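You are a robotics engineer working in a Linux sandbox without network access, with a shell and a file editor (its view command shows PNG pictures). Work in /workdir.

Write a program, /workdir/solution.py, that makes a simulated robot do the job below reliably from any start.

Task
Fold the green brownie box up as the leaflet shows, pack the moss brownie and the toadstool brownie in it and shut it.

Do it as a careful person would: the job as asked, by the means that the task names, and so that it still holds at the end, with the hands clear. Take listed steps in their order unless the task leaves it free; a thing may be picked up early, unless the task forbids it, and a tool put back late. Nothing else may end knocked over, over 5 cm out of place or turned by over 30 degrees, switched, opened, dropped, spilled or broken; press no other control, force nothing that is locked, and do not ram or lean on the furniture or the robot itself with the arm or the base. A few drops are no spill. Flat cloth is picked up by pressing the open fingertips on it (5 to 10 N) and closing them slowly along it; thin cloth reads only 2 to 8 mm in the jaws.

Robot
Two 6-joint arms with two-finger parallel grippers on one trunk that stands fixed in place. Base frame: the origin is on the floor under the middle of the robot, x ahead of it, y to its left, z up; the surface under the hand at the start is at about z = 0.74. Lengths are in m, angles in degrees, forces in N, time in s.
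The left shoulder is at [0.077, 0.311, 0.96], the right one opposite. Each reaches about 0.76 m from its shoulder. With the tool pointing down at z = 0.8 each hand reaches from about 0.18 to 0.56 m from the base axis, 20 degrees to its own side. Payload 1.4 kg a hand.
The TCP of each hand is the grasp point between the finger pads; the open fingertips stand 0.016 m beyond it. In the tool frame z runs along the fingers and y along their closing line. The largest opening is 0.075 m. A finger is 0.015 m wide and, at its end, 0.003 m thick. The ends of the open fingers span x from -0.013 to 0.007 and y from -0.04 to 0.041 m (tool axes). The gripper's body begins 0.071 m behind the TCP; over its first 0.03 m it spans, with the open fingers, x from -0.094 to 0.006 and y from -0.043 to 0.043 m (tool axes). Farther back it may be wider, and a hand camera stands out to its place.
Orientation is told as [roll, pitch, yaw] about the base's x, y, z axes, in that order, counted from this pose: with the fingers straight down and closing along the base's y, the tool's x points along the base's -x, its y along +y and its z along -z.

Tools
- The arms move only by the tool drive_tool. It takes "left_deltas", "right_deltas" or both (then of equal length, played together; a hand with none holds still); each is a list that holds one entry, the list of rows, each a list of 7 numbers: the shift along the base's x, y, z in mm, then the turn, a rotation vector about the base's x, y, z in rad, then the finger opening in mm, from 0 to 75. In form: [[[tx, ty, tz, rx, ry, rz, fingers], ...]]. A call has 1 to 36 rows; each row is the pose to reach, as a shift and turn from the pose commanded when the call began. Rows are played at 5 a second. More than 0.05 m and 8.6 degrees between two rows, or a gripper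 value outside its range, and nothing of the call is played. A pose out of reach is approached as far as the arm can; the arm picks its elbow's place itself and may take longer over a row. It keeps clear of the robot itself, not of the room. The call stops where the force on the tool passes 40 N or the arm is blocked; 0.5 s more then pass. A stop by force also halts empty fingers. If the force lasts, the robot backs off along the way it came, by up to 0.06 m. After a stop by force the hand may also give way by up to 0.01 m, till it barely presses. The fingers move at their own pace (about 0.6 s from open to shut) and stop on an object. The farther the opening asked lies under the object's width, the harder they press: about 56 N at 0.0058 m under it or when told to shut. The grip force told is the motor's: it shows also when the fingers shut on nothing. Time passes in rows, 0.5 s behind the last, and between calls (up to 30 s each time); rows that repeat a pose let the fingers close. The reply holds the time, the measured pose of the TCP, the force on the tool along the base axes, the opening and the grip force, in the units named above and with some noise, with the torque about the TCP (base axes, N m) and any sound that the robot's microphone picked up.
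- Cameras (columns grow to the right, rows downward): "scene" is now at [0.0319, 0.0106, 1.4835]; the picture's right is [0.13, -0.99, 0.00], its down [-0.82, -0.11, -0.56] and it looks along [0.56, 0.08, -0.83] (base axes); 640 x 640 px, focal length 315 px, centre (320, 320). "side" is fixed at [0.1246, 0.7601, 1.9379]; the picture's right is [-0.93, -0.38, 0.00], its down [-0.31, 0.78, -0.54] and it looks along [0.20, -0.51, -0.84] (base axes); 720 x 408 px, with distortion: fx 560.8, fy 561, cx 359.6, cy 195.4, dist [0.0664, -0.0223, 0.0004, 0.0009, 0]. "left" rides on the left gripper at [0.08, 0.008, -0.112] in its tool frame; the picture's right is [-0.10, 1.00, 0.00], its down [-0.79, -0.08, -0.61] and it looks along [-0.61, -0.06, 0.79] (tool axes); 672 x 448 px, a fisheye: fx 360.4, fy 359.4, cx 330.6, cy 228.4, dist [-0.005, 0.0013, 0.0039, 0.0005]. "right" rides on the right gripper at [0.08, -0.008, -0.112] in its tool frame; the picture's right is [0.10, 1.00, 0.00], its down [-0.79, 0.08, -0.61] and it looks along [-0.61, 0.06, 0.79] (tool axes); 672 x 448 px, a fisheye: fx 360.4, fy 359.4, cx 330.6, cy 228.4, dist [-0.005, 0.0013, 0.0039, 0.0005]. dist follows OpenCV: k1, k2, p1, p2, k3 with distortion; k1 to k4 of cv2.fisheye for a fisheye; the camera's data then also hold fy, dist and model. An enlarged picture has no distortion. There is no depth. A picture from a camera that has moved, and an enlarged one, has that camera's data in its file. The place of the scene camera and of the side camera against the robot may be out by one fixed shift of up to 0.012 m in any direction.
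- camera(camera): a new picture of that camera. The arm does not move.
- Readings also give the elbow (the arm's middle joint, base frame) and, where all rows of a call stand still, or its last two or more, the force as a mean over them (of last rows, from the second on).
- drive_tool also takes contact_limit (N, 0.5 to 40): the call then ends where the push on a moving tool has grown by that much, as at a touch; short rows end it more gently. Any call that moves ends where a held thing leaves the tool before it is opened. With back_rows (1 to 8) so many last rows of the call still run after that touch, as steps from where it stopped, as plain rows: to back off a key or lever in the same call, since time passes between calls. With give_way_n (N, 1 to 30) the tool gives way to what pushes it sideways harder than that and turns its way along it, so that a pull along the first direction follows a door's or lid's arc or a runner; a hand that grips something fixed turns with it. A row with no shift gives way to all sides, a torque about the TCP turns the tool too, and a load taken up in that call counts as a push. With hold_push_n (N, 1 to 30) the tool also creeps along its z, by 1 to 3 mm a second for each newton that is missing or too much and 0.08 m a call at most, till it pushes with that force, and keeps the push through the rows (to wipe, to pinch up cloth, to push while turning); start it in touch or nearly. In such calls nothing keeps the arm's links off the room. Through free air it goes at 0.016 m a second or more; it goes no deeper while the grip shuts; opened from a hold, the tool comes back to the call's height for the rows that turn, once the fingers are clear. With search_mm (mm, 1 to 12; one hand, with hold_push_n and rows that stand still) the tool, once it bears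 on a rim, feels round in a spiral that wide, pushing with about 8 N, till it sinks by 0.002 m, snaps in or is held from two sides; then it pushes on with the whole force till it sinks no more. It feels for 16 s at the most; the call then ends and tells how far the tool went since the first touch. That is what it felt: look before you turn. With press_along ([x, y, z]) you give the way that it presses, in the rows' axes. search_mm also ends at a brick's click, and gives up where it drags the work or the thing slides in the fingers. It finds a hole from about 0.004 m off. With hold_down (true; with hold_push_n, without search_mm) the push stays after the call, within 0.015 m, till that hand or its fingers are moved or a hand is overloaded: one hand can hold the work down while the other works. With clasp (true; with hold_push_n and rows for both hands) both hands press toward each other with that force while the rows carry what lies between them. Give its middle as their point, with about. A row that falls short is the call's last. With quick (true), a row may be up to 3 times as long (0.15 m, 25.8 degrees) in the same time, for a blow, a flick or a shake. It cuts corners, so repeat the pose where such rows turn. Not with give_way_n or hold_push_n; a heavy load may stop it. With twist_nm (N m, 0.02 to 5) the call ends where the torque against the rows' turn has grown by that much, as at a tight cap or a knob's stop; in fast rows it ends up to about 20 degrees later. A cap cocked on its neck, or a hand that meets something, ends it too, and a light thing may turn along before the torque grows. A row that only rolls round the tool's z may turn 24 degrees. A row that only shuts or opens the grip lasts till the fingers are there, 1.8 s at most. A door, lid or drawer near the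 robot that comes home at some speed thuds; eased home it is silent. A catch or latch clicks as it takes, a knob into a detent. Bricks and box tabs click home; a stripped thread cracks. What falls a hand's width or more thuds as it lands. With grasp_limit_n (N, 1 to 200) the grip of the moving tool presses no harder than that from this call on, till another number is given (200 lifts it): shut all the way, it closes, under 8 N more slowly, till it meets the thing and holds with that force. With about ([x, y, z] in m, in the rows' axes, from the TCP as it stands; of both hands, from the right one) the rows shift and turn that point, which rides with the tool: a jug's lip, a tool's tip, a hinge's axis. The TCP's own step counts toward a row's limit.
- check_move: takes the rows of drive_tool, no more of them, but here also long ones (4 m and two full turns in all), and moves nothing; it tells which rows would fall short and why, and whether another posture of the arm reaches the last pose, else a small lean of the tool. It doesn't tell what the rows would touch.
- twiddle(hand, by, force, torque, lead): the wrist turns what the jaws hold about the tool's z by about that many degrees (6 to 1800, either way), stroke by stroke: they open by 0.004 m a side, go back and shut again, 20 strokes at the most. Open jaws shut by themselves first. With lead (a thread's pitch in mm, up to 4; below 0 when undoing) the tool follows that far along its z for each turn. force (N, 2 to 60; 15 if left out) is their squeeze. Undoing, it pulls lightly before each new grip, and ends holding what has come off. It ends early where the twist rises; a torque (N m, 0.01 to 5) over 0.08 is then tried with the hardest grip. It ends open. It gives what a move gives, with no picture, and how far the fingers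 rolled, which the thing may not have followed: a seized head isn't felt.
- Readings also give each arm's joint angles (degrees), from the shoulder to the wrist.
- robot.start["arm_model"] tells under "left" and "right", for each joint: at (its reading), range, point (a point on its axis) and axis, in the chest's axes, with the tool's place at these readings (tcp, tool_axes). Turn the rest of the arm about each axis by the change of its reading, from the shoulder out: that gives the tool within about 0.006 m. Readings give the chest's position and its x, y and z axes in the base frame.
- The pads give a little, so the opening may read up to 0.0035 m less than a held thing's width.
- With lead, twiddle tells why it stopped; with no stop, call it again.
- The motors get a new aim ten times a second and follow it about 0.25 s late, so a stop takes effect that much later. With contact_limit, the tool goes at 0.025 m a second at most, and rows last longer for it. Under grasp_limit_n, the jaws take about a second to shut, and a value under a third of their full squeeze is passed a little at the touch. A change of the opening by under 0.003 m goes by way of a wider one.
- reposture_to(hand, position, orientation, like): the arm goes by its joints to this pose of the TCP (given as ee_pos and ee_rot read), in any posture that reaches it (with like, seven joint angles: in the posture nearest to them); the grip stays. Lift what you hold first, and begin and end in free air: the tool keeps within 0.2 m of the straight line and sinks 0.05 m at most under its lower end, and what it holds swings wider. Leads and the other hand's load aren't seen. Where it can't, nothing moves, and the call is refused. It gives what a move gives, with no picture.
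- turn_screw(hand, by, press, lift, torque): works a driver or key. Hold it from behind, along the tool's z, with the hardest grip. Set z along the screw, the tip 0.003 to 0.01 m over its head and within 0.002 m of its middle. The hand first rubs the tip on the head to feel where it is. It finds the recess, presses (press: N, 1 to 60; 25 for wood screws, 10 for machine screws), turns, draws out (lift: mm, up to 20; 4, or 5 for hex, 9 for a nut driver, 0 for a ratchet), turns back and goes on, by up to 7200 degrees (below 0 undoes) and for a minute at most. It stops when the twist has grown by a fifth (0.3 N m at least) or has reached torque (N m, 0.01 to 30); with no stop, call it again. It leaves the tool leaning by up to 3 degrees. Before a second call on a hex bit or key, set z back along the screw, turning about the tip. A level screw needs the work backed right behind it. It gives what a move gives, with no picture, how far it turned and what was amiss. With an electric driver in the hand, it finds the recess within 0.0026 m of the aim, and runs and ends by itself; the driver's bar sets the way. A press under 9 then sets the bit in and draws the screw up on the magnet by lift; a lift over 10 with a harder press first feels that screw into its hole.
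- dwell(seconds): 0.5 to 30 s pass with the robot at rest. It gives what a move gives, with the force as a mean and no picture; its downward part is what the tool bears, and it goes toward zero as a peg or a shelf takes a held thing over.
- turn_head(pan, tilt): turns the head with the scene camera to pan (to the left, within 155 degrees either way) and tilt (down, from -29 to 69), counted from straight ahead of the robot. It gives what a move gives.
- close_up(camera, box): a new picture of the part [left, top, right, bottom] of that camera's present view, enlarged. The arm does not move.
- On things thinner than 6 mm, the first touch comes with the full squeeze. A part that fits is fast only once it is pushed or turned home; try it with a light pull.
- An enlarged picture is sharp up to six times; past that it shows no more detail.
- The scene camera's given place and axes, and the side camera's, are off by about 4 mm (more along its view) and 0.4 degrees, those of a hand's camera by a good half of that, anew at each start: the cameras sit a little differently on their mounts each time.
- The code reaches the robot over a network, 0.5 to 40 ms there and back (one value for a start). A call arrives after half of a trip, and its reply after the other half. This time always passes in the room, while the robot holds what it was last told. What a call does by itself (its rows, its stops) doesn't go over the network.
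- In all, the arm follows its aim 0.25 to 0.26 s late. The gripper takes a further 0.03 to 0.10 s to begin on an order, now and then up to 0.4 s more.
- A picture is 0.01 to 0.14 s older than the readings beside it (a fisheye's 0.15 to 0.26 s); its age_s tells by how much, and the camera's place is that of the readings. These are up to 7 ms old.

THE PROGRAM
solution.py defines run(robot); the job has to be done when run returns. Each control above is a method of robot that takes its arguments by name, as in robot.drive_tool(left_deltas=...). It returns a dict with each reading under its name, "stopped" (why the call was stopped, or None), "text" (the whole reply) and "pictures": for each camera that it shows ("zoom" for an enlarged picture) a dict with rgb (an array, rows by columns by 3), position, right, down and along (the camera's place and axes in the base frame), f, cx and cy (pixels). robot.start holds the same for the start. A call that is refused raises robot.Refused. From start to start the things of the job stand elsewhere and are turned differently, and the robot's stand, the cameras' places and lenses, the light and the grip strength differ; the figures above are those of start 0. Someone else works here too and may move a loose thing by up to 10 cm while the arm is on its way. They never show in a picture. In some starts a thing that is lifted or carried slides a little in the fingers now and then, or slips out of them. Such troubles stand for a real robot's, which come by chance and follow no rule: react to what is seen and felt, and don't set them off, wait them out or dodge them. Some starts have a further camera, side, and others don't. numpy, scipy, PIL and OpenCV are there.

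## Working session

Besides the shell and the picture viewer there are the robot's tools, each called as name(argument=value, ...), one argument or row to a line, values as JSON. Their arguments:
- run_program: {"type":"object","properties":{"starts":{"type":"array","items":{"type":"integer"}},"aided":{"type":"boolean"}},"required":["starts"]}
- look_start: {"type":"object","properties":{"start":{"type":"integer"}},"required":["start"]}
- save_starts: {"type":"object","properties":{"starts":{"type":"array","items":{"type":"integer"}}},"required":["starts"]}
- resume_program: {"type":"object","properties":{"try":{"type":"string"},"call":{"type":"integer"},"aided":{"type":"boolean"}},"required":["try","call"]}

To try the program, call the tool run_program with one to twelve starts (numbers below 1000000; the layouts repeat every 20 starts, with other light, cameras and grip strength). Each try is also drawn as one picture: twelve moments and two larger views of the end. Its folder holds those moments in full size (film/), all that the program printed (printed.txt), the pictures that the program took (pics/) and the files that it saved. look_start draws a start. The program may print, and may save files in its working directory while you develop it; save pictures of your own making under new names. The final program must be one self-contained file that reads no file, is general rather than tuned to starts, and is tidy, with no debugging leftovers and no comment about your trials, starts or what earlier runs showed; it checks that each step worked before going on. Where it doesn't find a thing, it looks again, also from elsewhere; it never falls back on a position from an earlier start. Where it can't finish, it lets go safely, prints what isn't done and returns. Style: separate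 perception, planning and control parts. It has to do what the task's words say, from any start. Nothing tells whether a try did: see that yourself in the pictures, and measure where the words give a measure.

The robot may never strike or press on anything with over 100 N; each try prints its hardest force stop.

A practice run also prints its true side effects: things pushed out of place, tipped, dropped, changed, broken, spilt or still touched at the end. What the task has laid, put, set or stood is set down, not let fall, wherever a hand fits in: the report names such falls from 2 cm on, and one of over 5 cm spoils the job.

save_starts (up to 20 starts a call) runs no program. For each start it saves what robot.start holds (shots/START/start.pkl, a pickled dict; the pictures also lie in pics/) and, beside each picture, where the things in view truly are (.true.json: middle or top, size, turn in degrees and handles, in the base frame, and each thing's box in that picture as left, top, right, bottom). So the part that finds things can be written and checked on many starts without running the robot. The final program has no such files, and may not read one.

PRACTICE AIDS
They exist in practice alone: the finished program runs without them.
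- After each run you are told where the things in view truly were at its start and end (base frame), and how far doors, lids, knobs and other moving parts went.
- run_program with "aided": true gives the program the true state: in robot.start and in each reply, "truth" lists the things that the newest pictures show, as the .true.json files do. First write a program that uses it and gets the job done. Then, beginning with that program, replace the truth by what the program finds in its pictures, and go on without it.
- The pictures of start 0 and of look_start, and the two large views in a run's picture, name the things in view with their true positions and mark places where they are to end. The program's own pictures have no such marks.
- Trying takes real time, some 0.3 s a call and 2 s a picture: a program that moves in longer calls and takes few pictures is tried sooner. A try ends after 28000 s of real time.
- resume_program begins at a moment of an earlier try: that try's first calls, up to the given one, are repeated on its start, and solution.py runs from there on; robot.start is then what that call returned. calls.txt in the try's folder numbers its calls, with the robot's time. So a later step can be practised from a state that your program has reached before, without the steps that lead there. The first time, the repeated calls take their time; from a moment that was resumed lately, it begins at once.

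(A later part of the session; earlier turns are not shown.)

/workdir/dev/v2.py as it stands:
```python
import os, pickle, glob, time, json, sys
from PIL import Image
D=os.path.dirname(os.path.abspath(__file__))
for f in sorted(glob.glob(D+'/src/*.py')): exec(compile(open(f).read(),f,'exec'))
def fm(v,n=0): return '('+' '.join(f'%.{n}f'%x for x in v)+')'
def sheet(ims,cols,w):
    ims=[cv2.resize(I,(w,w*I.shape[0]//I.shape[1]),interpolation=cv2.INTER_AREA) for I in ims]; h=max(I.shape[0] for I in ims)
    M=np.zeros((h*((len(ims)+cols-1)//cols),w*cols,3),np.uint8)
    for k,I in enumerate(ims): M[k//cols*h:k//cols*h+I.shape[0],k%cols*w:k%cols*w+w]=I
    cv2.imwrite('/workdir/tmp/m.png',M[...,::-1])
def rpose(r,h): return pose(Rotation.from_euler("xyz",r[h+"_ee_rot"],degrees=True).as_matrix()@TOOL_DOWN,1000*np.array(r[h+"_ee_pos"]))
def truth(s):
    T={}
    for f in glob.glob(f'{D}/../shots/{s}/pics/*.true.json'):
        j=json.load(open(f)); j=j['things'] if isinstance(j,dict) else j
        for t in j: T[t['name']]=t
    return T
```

```bash
cd /workdir; cat dev/debug.py | head -120; cat dev/calls.py dev/tru.py dev/ov.py | head -120
```

```text
# ---- development only ----
import pickle, base64, traceback, sys, time, copy
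def fm(v,n=0): return '('+' '.join(f'%.{n}f'%x for x in v)+')'
def ab(n): return {'near wing':'nw','far wing':'fw','front wall':'F','wall top':'T','inner wall':'I','back wall':'B'}.get(n) or ''.join(w[0] for w in n.split())
class Spy:
    def __init__(s,robot,n): s.r=robot; s.start=robot.start; s.n=n; s.Refused=robot.Refused; s.truth=[]; s.tn=-1; s.calls=[]; s.t=0
    def __getattr__(s,name):
        def f(**k):
            r=getattr(s.r,name)(**k); s.n+=1; s.t=r.get('clock',s.t)
            if 'heard' in r: log('  heard',r['heard'])
            if r.get('stopped'): log('  stopped',r['stopped'][:150])
            t=r.get('truth')
            if t and r.get('pictures'): s.truth=t['things'] if isinstance(t,dict) else t; s.tn=s.n
            s.calls.append((s.n,name,k,{a:b for a,b in r.items() if a not in('pictures','truth','text')},where()))
            return r
        return f
def where():
    f=sys._getframe(); o=[]
    while f:
        if isinstance(f.f_locals.get('self'),Job) and f.f_code.co_name not in('run','attempt','move','<lambda>'): o.append('%s:%d'%(f.f_code.co_name,f.f_lineno))
        f=f.f_back
    return '>'.join(o[::-1])
def log(*a): LOG.write('%d %ds '%(SPY.n,SPY.t)+' '.join(map(str,a))+'\n'); LOG.flush()
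def true_state():
    B,ang,oth=None,{},{}
    for t in SPY.truth:
        if t['name']=='green brownie box':
            R=turn(Z,t['yaw']-180)@turn(X,-t['tilt']); B=pose(R,np.array(t['centre'])*1000-R[:,2]*1.5)
        elif t['name'].startswith('green') and 'now' in t:
            n=t['name'][18:].replace('left','far').replace('right','near').replace('lid w','w').replace('lid f','f')
            if n in CREASES: ang[n]=t['now']
        elif t['name'].endswith(' brownie'): oth[t['name']]=t
    return B,ang,oth
_absorb=Belief.absorb
def absorb(s,view,loaded=False,guesses=()):
    before=copy.deepcopy((s.x,s.P,s.base)); a0=s.angles; b0=s.base; t=time.process_time(); fit=_absorb(s,view,loaded,guesses); t=time.process_time()-t
    B,ang,_=view.truth; a=s.angles; sd=np.sqrt(np.diag(s.P)); sa=dict(zip(CREASES,sd[s.PARTS['creases']]))
    e='' if B is None else 'err%s%+.1f t%.0f/%.0f'%(fm((s.base-B)[:3,3]),(bearing(s.base[:3,0])-bearing(B[:3,0])+180)%360-180,np.degrees(np.arccos(min(1,s.base[2,2]))),np.degrees(np.arccos(B[2,2])))
    ch=' '.join('%s=%.0f~%.0f%s'%(ab(n),a[n],sa[n],'/%.0f'%ang[n] if n in ang else '') for n in CREASES if abs(a[n]-a0[n])>1.5 or abs(a[n]-ang.get(n,a[n]))>2.5 or sa[n]>3.5)
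    log(' #%d'%view.n,view.camera[0].upper(),'ok' if fit.convincing() else 'NO','%d*%.2f'%(len(fit.found),fit.found.mean() if len(fit.found) else 0),'%s%.0f'%(fm(s.base[:2,3]),bearing(s.base[:3,0])),'mv%.0f'%apart(b0,s.base)[0],e,ch)
    VIEWS.append(dict(n=view.n,camera=view.camera,args=view.args,pic={k:v for k,v in view.picture.items() if k!='rgb'},before=before,after=copy.deepcopy((s.x,s.P,s.base)),loaded=loaded,guesses=guesses,truth=view.truth,ok=fit.convincing(),where=where(),cpu=t))
    return fit
Belief.absorb=absorb
_view=Eyes._view
def view_(s,camera,picture,tint=None):
    v=_view(s,camera,picture,tint); v.n=SPY.n; v.truth=true_state(); v.args=({h:s.arms.read(h) for h in HANDS},{h:s.arms.gap(h) for h in HANDS},tint)
    ALL[v.n]=dict(camera=camera,args=v.args,pic={k:x for k,x in picture.items() if k!='rgb'},truth=v.truth,things=SPY.truth,x=s.belief.x.copy(),base=s.belief.base); return v
Eyes._view=view_
_look=Eyes.look
def look(s,*c,**k):
    log('look',where(),' '.join('%s g%.0f F%s'%(h[0],s.arms.gap(h),fm(s.arms.force(h))) for h in HANDS if s.arms.loaded(h) or s.arms.opening[h]==0)); return _look(s,*c,**k)
Eyes.look=look
_sf=Belief.sight_fingertips
def sf(s,view,gap):
    o=_sf(s,view,gap); log('  mount',view.camera,o,fm(s.x[s.PARTS[view.camera][6:]],1)); return o
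Belief.sight_fingertips=sf
_mb=Eyes.measure_brownie
def mb(s,view,name,*a,**k):
    T=_mb(s,view,name,*a,**k); t=view.truth[2].get(name)
    log(' #%d'%view.n,name,None if T is None else fm(T[:3,3])+'%.0f'%(bearing(T[:3,0])%180),'true',t and fm(np.array(t['centre'])*1000-[0,0,10])+'%.0f t%d'%(t['yaw']%180,t['tilt'])); return T
Eyes.measure_brownie=mb
_jaws=Arms.jaws
def jaws(s,hand,gap,limit=None,rows=3):
    g0=s.gap(hand); g=_jaws(s,hand,gap,limit,rows); log('  jaws',hand,'%.1f->%.1f (%.0f,%s)'%(g0,g,gap,limit)); return g
Arms.jaws=jaws
def dump(): pickle.dump(dict(views=VIEWS,states=STATES,calls=SPY.calls,all=ALL),open('log.pkl','wb'))
class Halt(BaseException): pass
_attempt=Job.attempt
def attempt(s,name,step,creases):
    if any(u in name for u in UNTIL) or SPY.t-T0>CAP: raise Halt
    v=s.eyes.overview
    STATES[SPY.n]=copy.deepcopy(dict(n=SPY.n,name=name,belief=s.belief.__dict__,arms={k:x for k,x in s.arms.__dict__.items() if k not in('robot','belief','reading')},job={k:x for k,x in s.__dict__.items() if k not in('belief','arms','eyes')},eyes={k:x for k,x in s.eyes.__dict__.items() if k not in('belief','arms','overview')},overview=v and (v.frame,v.tint,{k:x for k,x in v.picture.items() if k!='rgb'})))
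    log('==',name); _attempt(s,name,step,creases); dump()
    log('=> ',' '.join('%s=%.0f'%(ab(n),a) for n,a in s.belief.angles.items() if abs(a)>2))
Job.attempt=attempt
_recover=Job.recover
def recover(s,*a):
    global TROUBLES
    log('!!',''.join(traceback.format_exception_only(*sys.exc_info()[:2])).strip()[:200],[f.name+':%d'%f.lineno for f in traceback.extract_tb(sys.exc_info()[2])][1:4]); TROUBLES+=1
    if TROUBLES>MAXT: raise Halt
    return _recover(s,*a)
Job.recover=recover
def run(robot):
    global LOG,SPY,VIEWS,STATES,ALL,TROUBLES,T0
    T0=robot.start.get("clock",0)
    st=pickle.loads(base64.b64decode(STATE)) if STATE else None
    LOG=open('log.txt','w'); SPY=Spy(robot,st['n'] if st else 0); VIEWS=[]; STATES={}; ALL={}; TROUBLES=0
    job=Job(SPY)
    if st:
        job.belief.__dict__.update(st['belief']); job.arms.__dict__.update(st['arms']); job.__dict__.update(st['job']); job.eyes.__dict__.update(st['eyes'])
        if st['overview']:
            v=job.eyes.overview=View.__new__(View); v.frame,v.tint,v.picture=st['overview']; v.green=np.zeros((640,640)); v.camera='scene'; v.tool=None
    try: job.run()
    except Halt: print('halted')
    except Exception: log(traceback.format_exc()); print(traceback.format_exc()[-600:])
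    log('end', 'left',fm(job.belief.joint_errors('left'),1),'right',fm(job.belief.joint_errors('right'),1)); dump()
# calls.py RUN a b: per call the true tip in the card frame (by the belief at the next view), aim lead, gap, force
from ov import *
r=sys.argv[1]; L=load(r); a,b=int(sys.argv[2]),int(sys.argv[3])
for n,name,k,rep,wh in L['calls']:
    if not a<=n<=b or name in('camera','close_up'): continue
    w=[w for w in L['views'] if w['n']<=n] or L['views'][:1]; B=belief_of(w[-1]['after']); o=''
    for h in HANDS:
        if h+'_deltas' in k:
            T=inv(B.base)@tool_pose(h,inverse_kinematics(h,rpose(rep,h))+B.joint_errors(h))
            o+=' %s[%d] tip%s z%s y%s g%.1f F%s M%s'%(h[0],len(k[h+'_deltas'][0]),fm(apply(T,TIP),1),fm(T[:3,2],2),fm(T[:3,1],2),rep[h+'_finger_gap']*1000,fm(B.base[:3,:3].T@rep[h+'_contact_force']),fm(B.base[:3,:3].T@rep[h+'_moment'],2))
    print(n,wh.split('>')[0].split(':')[-1],name[:5],o,rep.get('heard',''),(rep.get('stopped') or '')[:60])
# tru.py RUN n1,n2: true angles at these views
from ov import *
def ab(n): return {'near wing':'nw','far wing':'fw','front wall':'F','wall top':'T','inner wall':'I','back wall':'B'}.get(n) or ''.join(w[0] for w in n.split())
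if __name__=='__main__':
  L=load(sys.argv[1])
  for n in map(int,sys.argv[2].split(',')):
    B,ang,o=L['all'][n]['truth']; print(n,'' if B is None else fm(B[:3,3])+'%.0f t%.0f'%(bearing(B[:3,0]),np.degrees(np.arccos(B[2,2]))),' '.join('%s=%.1f'%(ab(k),v) for k,v in ang.items() if abs(v)>.5))
# ov.py RUN n1,n2,.. [cols] [width] [raw]: logged views with the fitted borders (yellow found, red not), guess in blue
from v2 import *
def rundir(r): return sorted(glob.glob(f'{D}/../runs/{r}*'))[0]
def load(r): return pickle.load(open(rundir(r)+'/log.pkl','rb'))
def getview(r,L,n):
    a=L['all'][n]; fs=sorted(glob.glob(f'{rundir(r)}/pics/*.png'),key=lambda x:int(os.path.basename(x).split('_')[0])); f=fs[sorted(L['all']).index(n)-len(L['all'])]
    return View(a['camera'],{**a['pic'],'rgb':np.array(Image.open(f).convert('RGB'))},*a['args'])
def belief_of(s):
    b=Belief(); b.x,b.P,b.base=s[0].copy(),s[1].copy(),s[2].copy(); return b
def frames_of(b,v): return np.array(list(panel_poses(inv(b.camera(v))@b.base,b.angles).values()))
def overlay(v,after=None,before=None,text=''):
    I=v.picture['rgb'].astype(float); I=255*np.clip(I/np.percentile(I,99),0,1)**.8
    if after is not None: I[v.clear==0]*=[.8,.8,1]
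    I=np.uint8(I).copy(); slope=np.float32(np.dstack(np.gradient(v.green)[::-1]))
    if before is not None:
        for p in green_borders(v,before)[2]: cv2.circle(I,tuple(np.int32(p.round())),1,(0,80,255),-1)
    if after is not None:
        pn,pt,px,n=green_borders(v,after)
        if len(px):
            o=np.arange(-2,3)-.7; ok=(-(sample(slope,px[:,None]+o[:,None]*n[:,None])*n[:,None]).sum(2)).sum(1)>.3
            for p,k in zip(px,ok): cv2.circle(I,tuple(np.int32(p.round())),2,(255,255,0) if k else (255,0,0),-1)
    cv2.putText(I,text,(4,22),0,.7,(255,0,255),2); return I
if __name__=='__main__':
    r=sys.argv[1]; L=load(r); ims=[]; A=sys.argv[3:]+[None]*3
    for n in map(int,sys.argv[2].split(',')):
        v=getview(r,L,n); w=[w for w in L['views'] if w['n']==n]
        ims.append(overlay(v,frames_of(belief_of(w[0]['after']),v),frames_of(belief_of(w[0]['before']),v),str(n)) if w and not A[2] else overlay(v,text=str(n)))
    sheet(ims,int(A[0] or 3),int(A[1] or 500))
```

```bash
cd /workdir; head -60 runs/052_start7/log.txt | cut -c1-220
```

```text
0 0s == find the blank
3 4s   mount left True (-1.7 2.7 3.5 -0.1 -0.1 0.0)
4 4s   mount right True (1.0 -0.5 -2.5 0.0 0.1 -0.1)
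8 6s  #8 S ok 257*0.91 (268 -39)-13 mv2 err(-4 -6 1)+0.5 t0/0 
8 6s layout 7
8 6s =>  
8 6s == loosen the near side
9 11s look loosen_side:1278>drag_blank:1266>pin:1205>approach:1190 
11 12s  #11 R NO 279*0.11 (268 -39)-13 mv0 err(-4 -6 1)+0.5 t0/0 
12 12s  #12 S ok 118*0.81 (268 -39)-13 mv0 err(-4 -6 1)+0.5 t0/0 
14 12s  #14 S ok 118*0.81 (268 -39)-13 mv0 err(-4 -6 0)+0.5 t0/0 
14 12s  #11 R NO 343*0.10 (268 -39)-13 mv0 err(-4 -6 0)+0.5 t0/0 
14 12s !! <run_path>.Stumble: the card doesn't look as it should ['loosen_side:1278', 'drag_blank:1266', 'pin:1205']
16 16s   jaws right 75.0->75.0 (90,None)
19 20s   jaws left 75.0->75.0 (90,None)
22 26s look recover:1244 
24 27s  #24 S ok 258*0.91 (268 -39)-13 mv0 err(-4 -6 1)+0.5 t0/0 ns=-0~24
24 27s =>  
24 27s == loosen the near side
25 32s look loosen_side:1278>drag_blank:1266>pin:1205>approach:1190 
27 33s  #27 R NO 308*0.11 (268 -39)-13 mv0 err(-4 -6 1)+0.5 t0/0 ns=-0~24/-0
28 33s  #28 S ok 118*0.80 (268 -39)-13 mv0 err(-4 -6 1)+0.5 t0/0 ns=-1~24/-0
30 33s  #30 S ok 117*0.80 (268 -39)-13 mv0 err(-4 -6 0)+0.5 t0/0 ns=-1~23/-0
30 33s  #27 R NO 305*0.11 (268 -39)-13 mv0 err(-4 -6 0)+0.5 t0/0 ns=-1~23/-0
30 33s !! <run_path>.Stumble: the card doesn't look as it should ['loosen_side:1278', 'drag_blank:1266', 'pin:1205']
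32 37s   jaws right 75.0->75.0 (90,None)
35 41s   jaws left 75.0->75.0 (90,None)
38 47s look recover:1244 
40 48s  #40 S ok 257*0.91 (268 -39)-13 mv0 err(-4 -6 1)+0.4 t0/0 ns=-1~33
40 48s =>  
40 48s == loosen the near side
41 52s look loosen_side:1278>drag_blank:1266>pin:1205>approach:1190 
43 53s  #43 R NO 278*0.14 (268 -39)-13 mv0 err(-4 -6 1)+0.4 t0/0 ns=-1~33/-0
44 53s  #44 S ok 117*0.81 (268 -38)-13 mv0 err(-4 -5 1)+0.4 t0/0 ns=-2~32/-0
46 53s  #46 S ok 117*0.81 (268 -38)-13 mv0 err(-4 -5 0)+0.4 t0/0 ns=-2~31/-0
46 53s  #43 R NO 266*0.14 (268 -38)-13 mv0 err(-4 -5 0)+0.4 t0/0 ns=-2~31/-0
46 53s !! <run_path>.Stumble: the card doesn't look as it should ['loosen_side:1278', 'drag_blank:1266', 'pin:1205']
48 57s   jaws right 75.0->75.0 (90,None)
51 61s   jaws left 75.0->75.0 (90,None)
54 67s look recover:1244 
56 68s  #56 S ok 257*0.92 (268 -38)-13 mv0 err(-4 -5 1)+0.4 t0/0 ns=-2~39
56 68s =>  ns=-2
56 68s == loosen the near side
57 73s look loosen_side:1278>drag_blank:1266>pin:1205>approach:1190 
59 74s  #59 R NO 256*0.11 (268 -38)-13 mv0 err(-4 -5 1)+0.4 t0/0 ns=-2~39/-0
60 74s  #60 S ok 116*0.82 (268 -38)-13 mv0 err(-4 -5 1)+0.4 t0/0 ns=-3~38/-0
62 74s  #62 S ok 116*0.82 (268 -38)-13 mv0 err(-4 -5 0)+0.4 t0/0 ns=-3~37/-0
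62 74s  #59 R NO 289*0.10 (268 -38)-13 mv0 err(-4 -5 0)+0.4 t0/0 ns=-3~37/-0
62 74s !! <run_path>.Stumble: the card doesn't look as it should ['loosen_side:1278', 'drag_blank:1266', 'pin:1205']
64 78s   jaws right 75.0->75.0 (90,None)
67 82s   jaws left 75.0->75.0 (90,None)
70 88s look recover:1244 
72 89s  #72 S ok 257*0.91 (268 -38)-13 mv0 err(-4 -5 1)+0.4 t0/0 ns=-4~42
72 89s =>  ns=-4
72 89s == loosen the near side
73 94s look loosen_side:1278>drag_blank:1266>pin:1205>approach:1190 
75 95s  #75 R NO 241*0.15 (268 -38)-13 mv0 err(-4 -5 1)+0.4 t0/0 ns=-4~42/-0
76 95s  #76 S ok 117*0.80 (268 -38)-13 mv0 err(-4 -5 1)+0.4 t0/0 ns=-4~41/-0
78 95s  #78 S ok 117*0.81 (268 -38)-13 mv0 err(-4 -5 0)+0.4 t0/0 ns=-5~39/-0
78 95s  #75 R NO 268*0.15 (268 -38)-13 mv0 err(-4 -5 0)+0.4 t0/0 ns=-5~39/-0
```

```bash
cd /workdir/dev; python3 ov.py 052_start7 11,12 2 670
```

```text
(no output)
```

View /workdir/tmp/m.png

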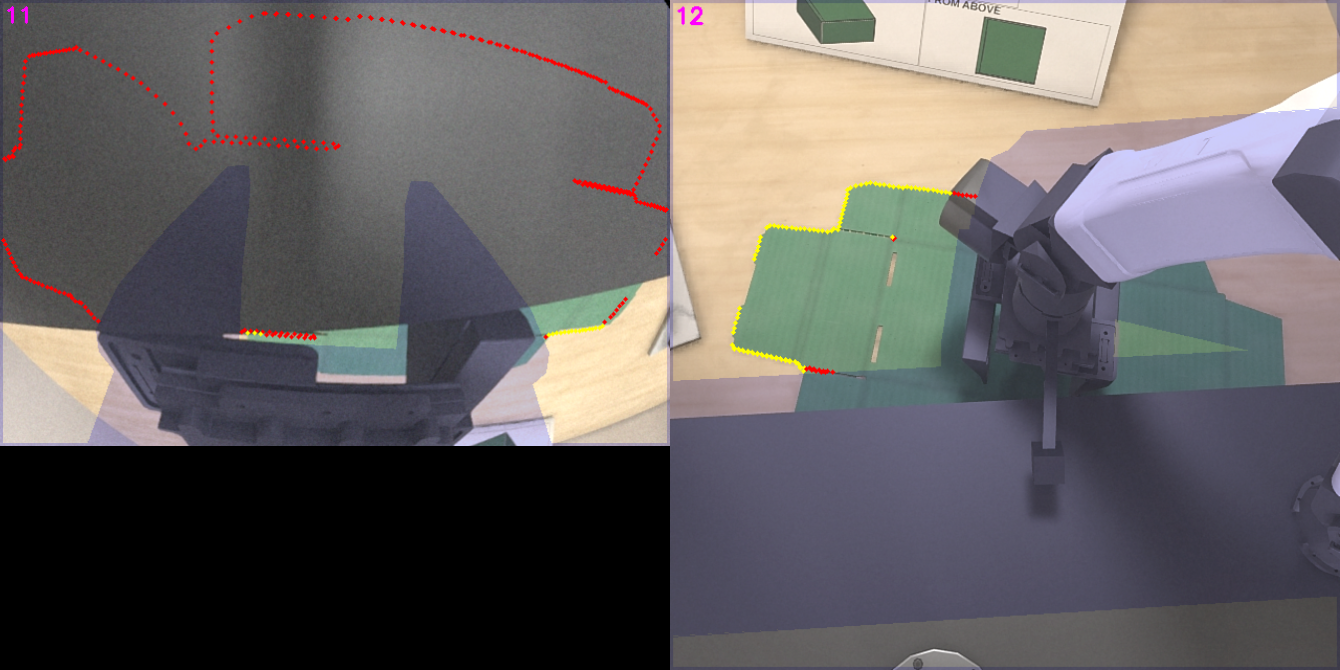

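```bash
cd /workdir; grep -n -m1 -B22 -A40 '!!' runs/052_start3/log.txt | cut -c1-200 | sed 's/^[0-9]*[-:]//'
```

```text
107 146s  #107 L ok 264*0.90 (369 -216)-3 mv1 err(-12 -2 1)+0.3 t0/0 
111 152s look fold_side:1306 l g0 F(-5 7 21)
113 153s  #113 R ok 195*0.83 (370 -217)-3 mv2 err(-12 -2 0)+0.5 t0/0 
120 175s look fold_side:1322 l g0 F(-4 6 21) r g28 F(5 -2 10)
123 176s  #122 R NO 150*0.51 (370 -217)-3 mv0 err(-12 -1 0)+0.5 t0/0 fs=152~10/14 ffe=-45~30/0 fbe=-45~30/0
123 176s  #123 S ok 136*0.62 (370 -217)-3 mv1 err(-12 -1 0)+0.4 t0/0 fs=154~5/14 ffe=-45~30/0 fbe=-45~30/0
125 183s look fold_side:1332 l g0 F(0 2 -3)
128 184s  #127 R ok 168*0.61 (370 -219)-3 mv2 err(-13 -3 -0)+0.5 t0/0 fs=85~1/14 ffe=-21~12/0 fbe=-21~12/0
128 184s  #128 S ok 210*0.75 (370 -218)-3 mv1 err(-13 -2 -0)+0.5 t0/0 fs=85~1/14 ffe=-21~12/0 fbe=-19~3/0
128 184s =>  ns=8 fs=85 ffe=-21 fbe=-19
128 184s == fold the far side up
129 186s look fold_side:1304>approach:1190 l g0 F(-1 2 -2)
131 187s  #131 R NO 252*0.47 (370 -218)-3 mv0 err(-13 -2 -0)+0.5 t0/0 fs=85~1/14 ffe=-21~12/0 fbe=-19~3/0
132 187s  #132 S ok 167*0.90 (370 -218)-3 mv0 err(-13 -2 -0)+0.4 t0/0 fs=85~1/14 ffe=-21~12/0 fbe=-19~3/0
133 190s look fold_side:1305>pin:1205>approach:1190 l g0 F(-1 0 3)
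135 191s  #135 L ok 229*0.74 (370 -218)-3 mv0 err(-13 -2 -0)+0.4 t0/0 fs=85~1/14 ffe=-21~12/0 fbe=-19~3/0
138 196s look fold_side:1306 l g0 F(-5 6 20)
140 197s  #140 R NO 181*0.57 (370 -218)-3 mv0 err(-17 3 0)-0.6 t0/0 fs=85~1/14 ffe=-21~12/0 fbe=-19~3/0
141 197s  #141 S ok 175*0.67 (374 -222)-2 mv5 err(-13 -1 1)-0.4 t0/0 fs=85~1/14 ffe=-32~4/0 fbe=-19~3/0
144 213s look fold_side:1322 l g0 F(-4 6 18) r g28 F(4 -3 10)
147 214s  #146 R NO 151*0.49 (374 -222)-2 mv0 err(-13 0 0)-0.4 t0/0 fs=152~10/14 ffe=-45~30/0 fbe=-45~30/0
147 214s  #147 S NO 133*0.56 (374 -222)-2 mv0 err(-13 0 0)-0.4 t0/0 fs=152~10/14 ffe=-45~30/0 fbe=-45~30/0
148 214s !! <run_path>.Stumble: the card doesn't look as it should ['fold_side:1322', 'look:1728', 'look:641']
150 219s   jaws right 27.6->42.5 (43,None)
153 223s   jaws left 0.0->25.0 (25,None)
156 235s look recover:1244 
158 236s  #158 S ok 526*0.85 (375 -222)-2 mv0 err(-12 -2 1)-0.4 t0/0 fs=57~1 ffe=-6~4 fbe=-11~3
158 236s =>  ns=8 fs=57 ffe=-6 fbe=-11
158 236s == fold the far side up
159 241s look fold_side:1304>approach:1190 
161 242s  #161 R NO 236*0.56 (375 -222)-2 mv0 err(-12 -2 1)-0.4 t0/0 fs=57~1/14 ffe=-6~4/0 fbe=-11~3/0
162 242s  #162 S ok 335*0.88 (375 -222)-2 mv0 err(-12 -2 1)-0.4 t0/0 fs=56~1/14 ffe=-5~3/0 fbe=-10~2/0
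163 249s look fold_side:1305>pin:1205>approach:1190 l g0 F(-0 -1 3)
165 250s  #165 L ok 191*0.80 (375 -222)-2 mv0 err(-12 -2 0)-0.3 t0/0 fs=56~1/14 ffe=-5~3/0 fbe=-10~2/0
169 256s look fold_side:1306 l g0 F(-4 6 19)
171 257s  #171 R NO 194*0.54 (375 -222)-2 mv0 err(-16 2 0)-0.3 t0/0 fs=56~1/14 ffe=-5~3/0 fbe=-10~2/0
172 257s  #172 S ok 193*0.81 (378 -225)-2 mv4 err(-13 -1 1)-0.1 t0/0 fs=56~1/14 ffe=-5~3/0 fbe=-9~2/0
175 273s look fold_side:1322 l g0 F(-5 5 18) r g28 F(3 -2 10)
178 274s  #177 R NO 147*0.48 (378 -225)-2 mv0 err(-13 0 0)-0.1 t0/0 fs=152~10/14 ffe=-45~30/0 fbe=-45~30/0
178 274s  #178 S NO 132*0.58 (378 -225)-2 mv0 err(-13 0 0)-0.1 t0/0 fs=152~10/14 ffe=-45~30/0 fbe=-45~30/0
179 274s !! <run_path>.Stumble: the card doesn't look as it should ['fold_side:1322', 'look:1728', 'look:641']
181 278s   jaws right 27.6->42.5 (43,None)
184 283s   jaws left 0.0->25.0 (25,None)
187 294s look recover:1244 
189 295s  #189 S ok 506*0.82 (380 -227)-2 mv3 err(-12 -1 1)-0.1 t0/0 fs=57~1 ffe=-7~4 fbe=-10~3
189 295s =>  ns=8 fs=57 ffe=-7 fbe=-10
189 295s == fold the far side up
190 301s look fold_side:1304>approach:1190 
192 302s  #192 R NO 232*0.55 (380 -227)-2 mv0 err(-12 -1 1)-0.1 t0/0 fs=57~1/14 ffe=-7~4/0 fbe=-10~3/0
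193 302s  #193 S ok 329*0.85 (380 -227)-2 mv0 err(-12 -1 1)-0.1 t0/0 fs=57~1/14 ffe=-6~3/0 fbe=-9~2/0
194 309s look fold_side:1305>pin:1205>approach:1190 l g0 F(0 -2 4)
196 310s  #196 L ok 196*0.83 (380 -227)-2 mv0 err(-12 -1 0)-0.1 t0/0 fs=57~1/14 ffe=-6~3/0 fbe=-9~2/0
200 315s look fold_side:1306 l g0 F(-4 7 19)
202 316s  #202 R NO 190*0.53 (380 -227)-2 mv0 err(-16 3 0)-0.1 t0/0 fs=57~1/14 ffe=-6~3/0 fbe=-9~2/0
203 316s  #203 S ok 190*0.74 (384 -231)-2 mv5 err(-12 -1 1)+0.2 t0/0 fs=57~1/14 ffe=-6~3/0 fbe=-9~2/0
206 333s look fold_side:1322 l g0 F(-5 6 18) r g27 F(2 -1 11)
209 334s  #208 R NO 155*0.45 (384 -231)-2 mv0 err(-13 -0 0)+0.2 t0/0 fs=152~10/14 ffe=-45~30/0 fbe=-45~30/0
209 334s  #209 S ok 127*0.61 (385 -232)-2 mv1 err(-12 -1 0)+0.2 t0/0 fs=153~9/14 ffe=-45~30/0 fbe=-45~30/0
211 341s look fold_side:1332 l g0 F(-0 1 -3)
214 342s  #213 R ok 163*0.62 (386 -234)-2 mv2 err(-12 -2 -0)+0.3 t0/0 fs=87~1/14 ffe=-20~12/0 fbe=-21~12/0
214 342s  #214 S ok 176*0.76 (385 -233)-2 mv1 err(-13 -1 -0)+0.2 t0/0 fs=86~1/14 ffe=-21~12/0 fbe=-18~4/0
214 342s =>  ns=8 fs=86 ffe=-21 fbe=-18
214 342s == fold the far side up
```

```bash
cd /workdir/dev; python3 ov.py 052_start3 113,122,123,127,128,158 3 520; python3 calls.py 052_start3 111 126 | cut -c1-200
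```

```text
111 1305 drive  l[9] tip(-25.6 22.6 -3.5) z(0.31 -0.53 -0.79) y(0.40 -0.68 0.61) g0.0 F(-6 7 21) M(-0.06 0.18 -0.06)  
112 1306 dwell   
114 1310 drive  r[2] tip(107.4 -25.3 13.1) z(-0.17 0.34 -0.93) y(-0.98 -0.00 0.18) g74.6 F(0 -0 2) M(0.01 0.13 -0.06)  
115 1310 drive  r[2] tip(108.0 -25.7 14.9) z(-0.17 0.34 -0.93) y(-0.98 -0.00 0.17) g74.6 F(-1 -1 -3) M(0.07 -0.04 -0.08)  
116 1311 drive  r[2] tip(108.9 -24.8 11.8) z(-0.16 0.34 -0.93) y(-0.99 0.00 0.17) g74.6 F(1 -1 3) M(-0.05 0.04 0.07)  
117 1311 drive  r[2] tip(107.3 -24.6 9.4) z(-0.16 0.34 -0.92) y(-0.99 -0.00 0.17) g74.6 F(1 0 3) M(-0.09 0.10 -0.06)  
118 1314 drive  r[26] tip(2.1 -24.7 30.0) z(-0.22 0.34 -0.91) y(-0.97 0.01 0.23) g33.1 F(8 -1 -2) M(-0.00 0.07 0.05)  
119 1316 drive  r[7] tip(-29.5 -30.4 7.6) z(-0.28 0.32 -0.90) y(-0.95 0.03 0.30) g28.3 F(5 -1 10) M(0.10 -0.05 0.05)  
120 1318 dwell   
121 1322 dwell   
124 1327 drive  r[13] tip(62.8 -25.1 109.6) z(-0.16 0.34 -0.93) y(-0.99 -0.00 0.17) g50.4 F(0 2 -4) M(-0.02 -0.09 -0.06)  
125 1330 drive  l[9] tip(-23.4 24.7 105.3) z(0.33 -0.53 -0.78) y(0.39 -0.68 0.62) g0.0 F(0 2 -3) M(-0.08 -0.05 -0.02)  
126 1332 dwell   
```

View /workdir/tmp/m.png

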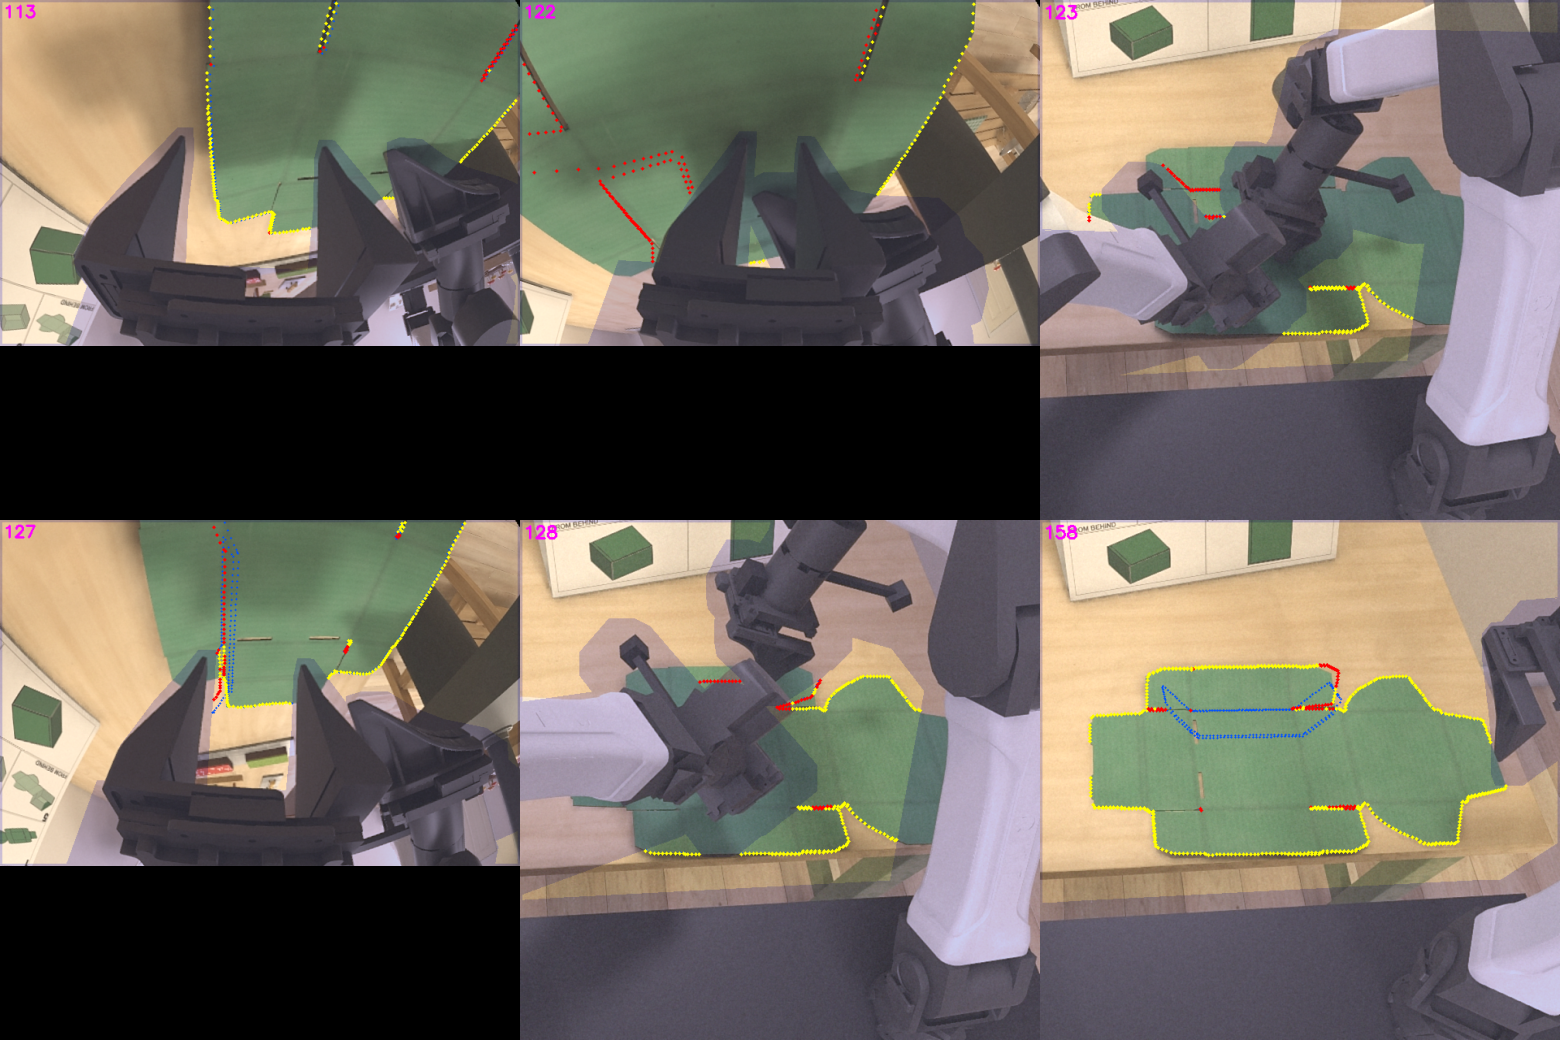

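```bash
cd /workdir; grep -E '==|=>|!!|heard|stopped| NO ' runs/052_start9/log.txt | cut -c1-170 | head -50; echo; grep -E '==|=>|!!|heard|stopped| NO |brownie' runs/052_start4/log.txt | cut -c1-170 | tail -n +18 | head -70
```

```text
0 0s == find the blank
8 5s =>  
8 5s == loosen the near side
43 53s =>  ns=11
43 53s == loosen the far side
60 80s  #60 R NO 200*0.56 (375 -219)-7 mv0 err(-16 -1 -0)+0.0 t0/0 
78 103s =>  ns=11 fs=12
78 103s == fold the far side up
98 143s  #97 R NO 140*0.44 (376 -221)-7 mv0 err(-17 -1 0)+0.0 t0/0 fs=152~10/13 ffe=-45~30/0 fbe=-45~30/0
103 151s =>  ns=11 fs=86 ffe=-21 fbe=-20
103 151s == fold the far side up
106 155s  #106 R NO 250*0.36 (376 -223)-7 mv0 err(-17 -3 -0)-0.0 t0/0 fs=86~1/13 ffe=-21~12/0 fbe=-20~3/0
109 155s  #106 R NO 249*0.35 (377 -223)-7 mv0 err(-16 -3 -0)-0.0 t0/0 fs=86~1/13 ffe=-21~12/0 fbe=-19~2/0
109 155s !! <run_path>.Stumble: the card doesn't look as it should ['fold_side:1304', 'approach:1190', 'look:1728']
119 174s =>  ns=11 fs=58 ffe=-4 fbe=-7
119 174s == fold the far side up
122 181s  #122 R NO 221*0.48 (377 -223)-7 mv0 err(-16 -3 -0)+0.0 t0/0 fs=58~1/13 ffe=-4~4/0 fbe=-7~4/0
132 196s  #132 R NO 170*0.42 (377 -223)-7 mv0 err(-19 3 0)-1.0 t0/0 fs=58~1/13 ffe=-4~3/0 fbe=-7~3/0
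135 196s  #132 R NO 168*0.45 (380 -229)-7 mv0 err(-16 -3 0)-0.7 t0/0 fs=58~1/13 ffe=-4~3/0 fbe=-7~2/0
141 214s  #140 R NO 139*0.45 (380 -229)-7 mv0 err(-17 -3 0)-0.7 t0/0 fs=152~10/13 ffe=-45~30/0 fbe=-45~30/0
146 222s =>  ns=11 fs=87 ffe=-21 fbe=-20
146 222s == fold the far side up
149 225s  #149 R NO 250*0.36 (381 -230)-7 mv0 err(-16 -3 -0)-0.8 t0/0 fs=87~1/13 ffe=-21~12/0 fbe=-20~3/0
152 225s  #149 R NO 250*0.37 (381 -230)-7 mv0 err(-16 -3 -0)-0.8 t0/0 fs=87~1/13 ffe=-21~12/0 fbe=-19~2/0
152 225s !! <run_path>.Stumble: the card doesn't look as it should ['fold_side:1304', 'approach:1190', 'look:1728']
162 245s =>  ns=11 fs=59 ffe=-4 fbe=-7
162 245s == fold the far side up
165 252s  #165 R NO 221*0.48 (381 -230)-7 mv0 err(-16 -3 -0)-0.8 t0/0 fs=59~1/13 ffe=-4~4/0 fbe=-7~4/0
175 267s  #175 R NO 172*0.44 (382 -231)-7 mv0 err(-20 4 0)-0.8 t0/0 fs=59~1/13 ffe=-4~3/0 fbe=-7~3/0
182 285s  #181 R NO 139*0.45 (385 -237)-7 mv0 err(-18 -2 0)-0.7 t0/0 fs=152~10/13 ffe=-45~30/0 fbe=-45~30/0
187 293s  #186 R NO 189*0.58 (387 -239)-7 mv0 err(-16 -3 0)-0.8 t0/0 fs=91~4/13 ffe=-21~12/0 fbe=-21~12/0
187 293s =>  ns=11 fs=91 ffe=-21 fbe=-21
187 293s == fold the near side up
201 314s  #201 L NO 315*0.54 (371 -215)-3 mv0 err(-17 -4 -0)-0.8 t0/0 ffe=-21~12 fbe=-20~2/0
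205 320s  #205 R NO 222*0.49 (371 -215)-3 mv0 err(-17 -4 -0)-0.8 t0/0 fs=84~1/13 ffe=-24~4/0 fbe=-20~2/0
220 348s  #219 L NO 108*0.51 (370 -215)-3 mv0 err(-19 -3 0)-0.3 t0/0 ns=152~10/161 nfe=-45~30/-78 nbe=-45~30/-78 fs=83~1/13 ffe=-23~3/0 fbe=-20~2/0
220 348s  #220 S NO 169*0.61 (370 -215)-3 mv0 err(-19 -3 0)-0.3 t0/0 ns=152~10/161 nfe=-45~30/-78 nbe=-45~30/-78 fs=83~1/13 ffe=-23~3/0 fbe=-20~2/0
222 348s  #222 S NO 135*0.13 (395 -275)-23 mv0 err(6 -63 0)-20.3 t0/0 ns=152~10/161 nfe=-45~30/-78 nbe=-45~30/-78 fs=83~1/13 ffe=-23~3/0 fbe=-20~2/0
222 348s !! <run_path>.Stumble: the card doesn't look as it should ['fold_side:1322', 'look:1728', 'look:641']
232 370s  #232 S NO 499*0.23 (395 -275)-23 mv0 err(-23 -72 -0)-16.3 t0/0 ns=152~27 nfe=-45~39 nbe=-45~39/-44
234 370s =>  ns=96 nfe=-46 nbe=-44 fs=83 ffe=-22 fbe=-20
234 370s == fold the far side up
252 398s  #252 R NO 291*0.49 (369 -214)-2 mv0 err(-16 -4 -0)-0.3 t0/0 fs=82~1/12 ffe=-21~2/-0 fbe=-19~1/0
256 406s  #256 L NO 160*0.33 (369 -213)-2 mv0 err(-13 9 1)-1.3 t0/0 ns=95~0/115 fs=82~1/12 ffe=-21~2/-0 fbe=-19~1/0
257 406s  #257 S NO 158*0.08 (369 -213)-2 mv0 err(-13 9 1)-1.3 t0/0 ns=95~0/115 fs=82~1/12 ffe=-21~2/-0 fbe=-19~1/0
259 406s  #259 S NO 154*0.44 (384 -228)-6 mv0 err(2 -6 0)-5.3 t0/0 ns=95~0/115 fs=82~1/12 ffe=-21~2/-0 fbe=-19~1/0
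259 406s !! <run_path>.Stumble: the card doesn't look as it should ['fold_side:1305', 'pin:1205', 'approach:1190']
269 426s =>  ns=95 nfe=-45 nbe=-43 fs=55 ffe=-5 fbe=-7
269 426s == fold the far side up
272 431s  #272 R NO 137*0.58 (349 -211)-2 mv0 err(-15 -3 -0)-0.6 t0/0 fs=55~1/12 ffe=-5~4 fbe=-7~3/0

182 323s =>  ns=91 nfe=89 nbe=91 fs=90 ffe=90 fbe=88
182 323s == roll the front wall over
203 360s   stopped stopped in row 5 (left hand): the held thing left the tool; the commanded pose is now the measured one
211 368s =>  F=91 T=89 I=66 ns=91 nfe=90 nbe=91 fs=90 ffe=90 fbe=88
211 368s == click its tabs home
228 393s  #227 L NO 271*0.22 (397 -116)-4 mv0 err(5 -18 -44)+0.0 t0/10 F=90~0/87 T=80~10/66 I=98~10/80
228 393s  #228 S NO 310*0.47 (397 -116)-4 mv0 err(5 -18 -44)+0.0 t0/10 F=90~0/87 T=80~10/66 I=98~10/80
230 393s  #230 S NO 296*0.49 (402 -101)-8 mv0 err(10 -3 -44)-4.0 t0/10 F=90~0/87 T=80~10/66 I=98~10/80
230 393s !! <run_path>.Stumble: the card doesn't look as it should ['g:1784', 'click_wall:1443', 'look:1728']
240 408s =>  F=52 T=44 I=83 ns=90 nfe=90 nbe=91 fs=91 ffe=90 fbe=88
240 408s == roll the front wall over
246 419s  #246 L NO 148*0.31 (381 -97)-4 mv0 err(-11 -0 1)-0.0 t0/0 T=43~7/53 I=83~7/63
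249 419s  #246 L NO 149*0.29 (381 -98)-4 mv0 err(-11 -1 1)-0.1 t0/0 T=43~5/53 I=83~5/63
249 419s !! <run_path>.Stumble: the card doesn't look as it should ['roll_wall:1366', 'g:1784', 'raise_wall:1399']
259 437s =>  F=52 T=42 I=81 ns=90 nfe=90 nbe=90 fs=91 ffe=90 fbe=88
259 437s == roll the front wall over
286 478s =>  F=91 T=84 I=65 ns=91 nfe=90 nbe=90 fs=91 ffe=90 fbe=88
286 478s == click its tabs home
297 496s   heard click, click
303 502s =>  F=90 T=84 I=102 ns=91 nfe=90 nbe=90 fs=90 ffe=90 fbe=88
303 502s == fold the far wing up
329 560s =>  F=90 T=84 I=102 B=41 ns=91 nfe=90 nbe=90 fs=90 fw=91 ffe=90 fbe=88
329 560s == fold the near wing up
337 567s  #337 R NO 101*0.57 (400 -106)-35 mv0 err(-12 -2 -1)+0.2 t18/18 T=84~7/81 I=102~7/99
350 599s =>  F=90 T=84 I=102 B=39 ns=91 nw=94 nfe=90 nbe=90 fs=90 fw=91 ffe=90 fbe=88
350 599s == fold the flap up
371 632s =>  F=90 T=85 I=101 B=38 f=53 ns=91 nw=94 nfe=90 nbe=90 fs=90 fw=91 ffe=90 fbe=88
371 632s == pack the moss brownie
382 645s  #382 moss brownie (334 152 748)72 true (345 155 748)71 t0
385 649s  #385 moss brownie (328 157 748)74 true (345 155 748)71 t0
406 678s  #406 moss brownie (371 -109 743)177 true (382 -108 743)178 t0
406 678s =>  F=90 T=85 I=101 B=37 f=53 ns=91 nw=94 nfe=90 nbe=90 fs=90 fw=91 ffe=90 fbe=88
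406 678s == pack the toadstool brownie
414 683s  #414 toadstool brownie (447 113 748)71 true (459 117 748)71 t0
417 688s  #417 toadstool brownie (441 119 748)72 true (459 117 748)71 t0
423 698s  #423 L NO 95*0.00 (399 -100)-1 mv0 err(37 92 1)+26.1 t0/0 T=85~6/81 I=101~6/98
424 698s  #424 S NO 393*0.00 (399 -100)-1 mv0 err(37 92 1)+26.1 t0/0 T=85~6/81 I=101~6/98
427 701s   stopped stopped in row 7 (left hand): the held thing left the tool; the commanded pose is now the measured one
427 701s !! <run_path>.Stumble: stopped in row 7 (left hand): the held thing left the tool; the commanded pose is now the measured one ['pack:1577', 'carry:1610', 'travel
437 716s =>  F=90 T=85 I=101 B=37 f=54 ns=91 nw=93 nfe=90 nbe=90 fs=90 fw=91 ffe=90 fbe=89
437 716s == pack the toadstool brownie
453 731s !! <run_path>.Stumble: the toadstool brownie isn't to be seen ['pack:1575', 'find_brownie:670']
463 742s =>  F=90 T=82 I=104 B=36 f=54 ns=91 nw=93 nfe=90 nbe=90 fs=90 fw=91 ffe=90 fbe=89
463 742s == pack the toadstool brownie
479 756s !! <run_path>.Stumble: the toadstool brownie isn't to be seen ['pack:1575', 'find_brownie:670']
```

```bash
cd /workdir/dev; cat x2.py | head -20; sed -n '/^41[4-9] /,/^437 /p' ../runs/052_start4/log.txt | cut -c1-200 | head -40; python3 calls.py 052_start4 417 432 | cut -c1-200; python3 ov.py 052_start4 417,423,424,426,437,445 3 520 raw
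```

```text
INJECT={1:[('click_wall','before')],3:[('raise_wall','after')],6:[('fold_wing','before','near wing')],16:[('fold_flap','before'),('press_lid','before')]}

LAY={0: (409, -101), 1: (270, -127), 2: (368, -106), 3: (489, -118), 4: (365, -176), 5: (331, -52), 6: (448, -182), 7: (272, -33), 8: (405, -176), 9: (365, -219), 10: (301, -74), 11: (394, -152), 12: (358, 21), 13: (447, -144), 14: (276, -108), 15: (305, -119), 16: (352, -98), 17: (352, -173), 18: (356, -153), 19: (345, -189)}
def inject(name,plan):
    f=getattr(Job,name)
    def g(s,*a,**k):
        todo=[p for p in INJECT.get(getattr(s,'lay',None),[]) if p[0]==name and p[2:]==a[:len(p)-2]]
        for p in todo: INJECT[s.lay].remove(p); break
        if todo and todo[0][1]=='before': raise Stumble('injected')
        o=f(s,*a,**k)
        if name=='survey': s.lay=min(LAY,key=lambda n:np.hypot(*(s.belief.base[:2,3]-LAY[n]))); log('layout',s.lay)
        if todo: raise Stumble('injected')
        return o
    setattr(Job,name,g)
for n in {'survey'}|{p[0] for v in INJECT.values() for p in v}: inject(n,INJECT)
414 683s  #414 toadstool brownie (447 113 748)71 true (459 117 748)71 t0
417 688s  #417 toadstool brownie (441 119 748)72 true (459 117 748)71 t0
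420 693s   jaws left 72.0->42.5 (0,7)
421 697s look pack:1577>carry:1611 l g40 F(1 -0 1)
423 698s  #423 L NO 95*0.00 (399 -100)-1 mv0 err(37 92 1)+26.1 t0/0 T=85~6/81 I=101~6/98
424 698s  #424 S NO 393*0.00 (399 -100)-1 mv0 err(37 92 1)+26.1 t0/0 T=85~6/81 I=101~6/98
426 698s  #426 S ok 421*0.73 (351 -194)-28 mv13 err(-11 -2 1)-1.0 t0/0 T=85~6/81 I=102~6/98
426 698s  #423 L ok 156*0.72 (350 -193)-28 mv0 err(-12 -1 1)-0.9 t0/0 T=85~6/81 I=101~6/98
427 701s   stopped stopped in row 7 (left hand): the held thing left the tool; the commanded pose is now the measured one
427 701s !! <run_path>.Stumble: stopped in row 7 (left hand): the held thing left the tool; the commanded pose is now the measured one ['pack:1577', 'carry:1610', 'travel:1021']
429 704s   jaws right 74.9->74.9 (90,None)
432 708s   jaws left 0.0->24.8 (25,None)
435 715s look recover:1244 
437 716s  #437 S ok 417*0.80 (335 -218)-35 mv30 err(-11 -1 1)-0.8 t0/0 T=85~6 I=101~6
418 1577 drive  l[2] tip(28.2 221.1 35.7) z(0.30 -0.10 -0.95) y(0.30 0.96 -0.01) g72.0 F(1 -0 3) M(0.05 0.14 -0.10)  
419 1577 drive  l[4] tip(29.7 220.3 16.9) z(0.30 -0.10 -0.95) y(0.30 0.96 -0.01) g72.0 F(-1 -1 3) M(-0.01 0.11 -0.09)  
420 1577 drive  l[3] tip(29.3 221.1 15.7) z(0.30 -0.10 -0.95) y(0.29 0.96 -0.01) g42.5 F(-1 1 4) M(0.05 0.11 -0.06)  
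421 1577 drive  l[17] tip(27.1 1.0 86.7) z(0.09 -0.30 -0.95) y(1.00 -0.00 0.09) g39.6 F(1 -0 1) M(0.08 -0.03 0.14)  
422 1577 dwell   
427 1577 drive  l[8] tip(35.8 25.4 106.9) z(0.23 -0.34 -0.91) y(0.97 0.13 0.20) g29.9 F(-3 2 0) M(-0.06 -0.06 -0.03)  stopped in row 7 (left hand): the held thing left the tool; 
428 1238 drive  r[5] tip(48.2 -263.4 177.2) z(-0.03 0.00 -1.00) y(-0.46 0.89 0.01) g74.9 F(-0 -1 -0) M(0.05 0.01 -0.00)  
429 1238 drive  r[3] tip(48.2 -263.4 177.2) z(-0.03 0.00 -1.00) y(-0.46 0.89 0.01) g74.9 F(-0 1 -1) M(-0.00 0.02 0.02)  
430 1238 drive  r[3] tip(52.6 -263.6 238.1) z(-0.00 0.00 -1.00) y(-0.45 0.89 0.00) g74.9 F(0 0 -4) M(0.01 -0.08 -0.06)  
431 1238 drive  l[5] tip(38.1 26.5 113.0) z(0.24 -0.35 -0.91) y(0.97 0.14 0.21) g0.0 F(-3 0 -0) M(-0.04 -0.09 -0.06)  
432 1238 drive  l[3] tip(38.2 26.7 113.1) z(0.24 -0.35 -0.91) y(0.97 0.14 0.21) g24.8 F(-1 0 1) M(-0.07 -0.02 -0.10)  Traceback (most recent call last):
  File "/workdir/dev/ov.py", line 26, in <module>
    v=getview(r,L,n); w=[w for w in L['views'] if w['n']==n]
  File "/workdir/dev/ov.py", line 6, in getview
    a=L['all'][n]; fs=sorted(glob.glob(f'{rundir(r)}/pics/*.png'),key=lambda x:int(os.path.basename(x).split('_')[0])); f=fs[sorted(L['all']).index(n)-len(L['all'])]
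      ~~~~~~~~^^^
KeyError: 445
```

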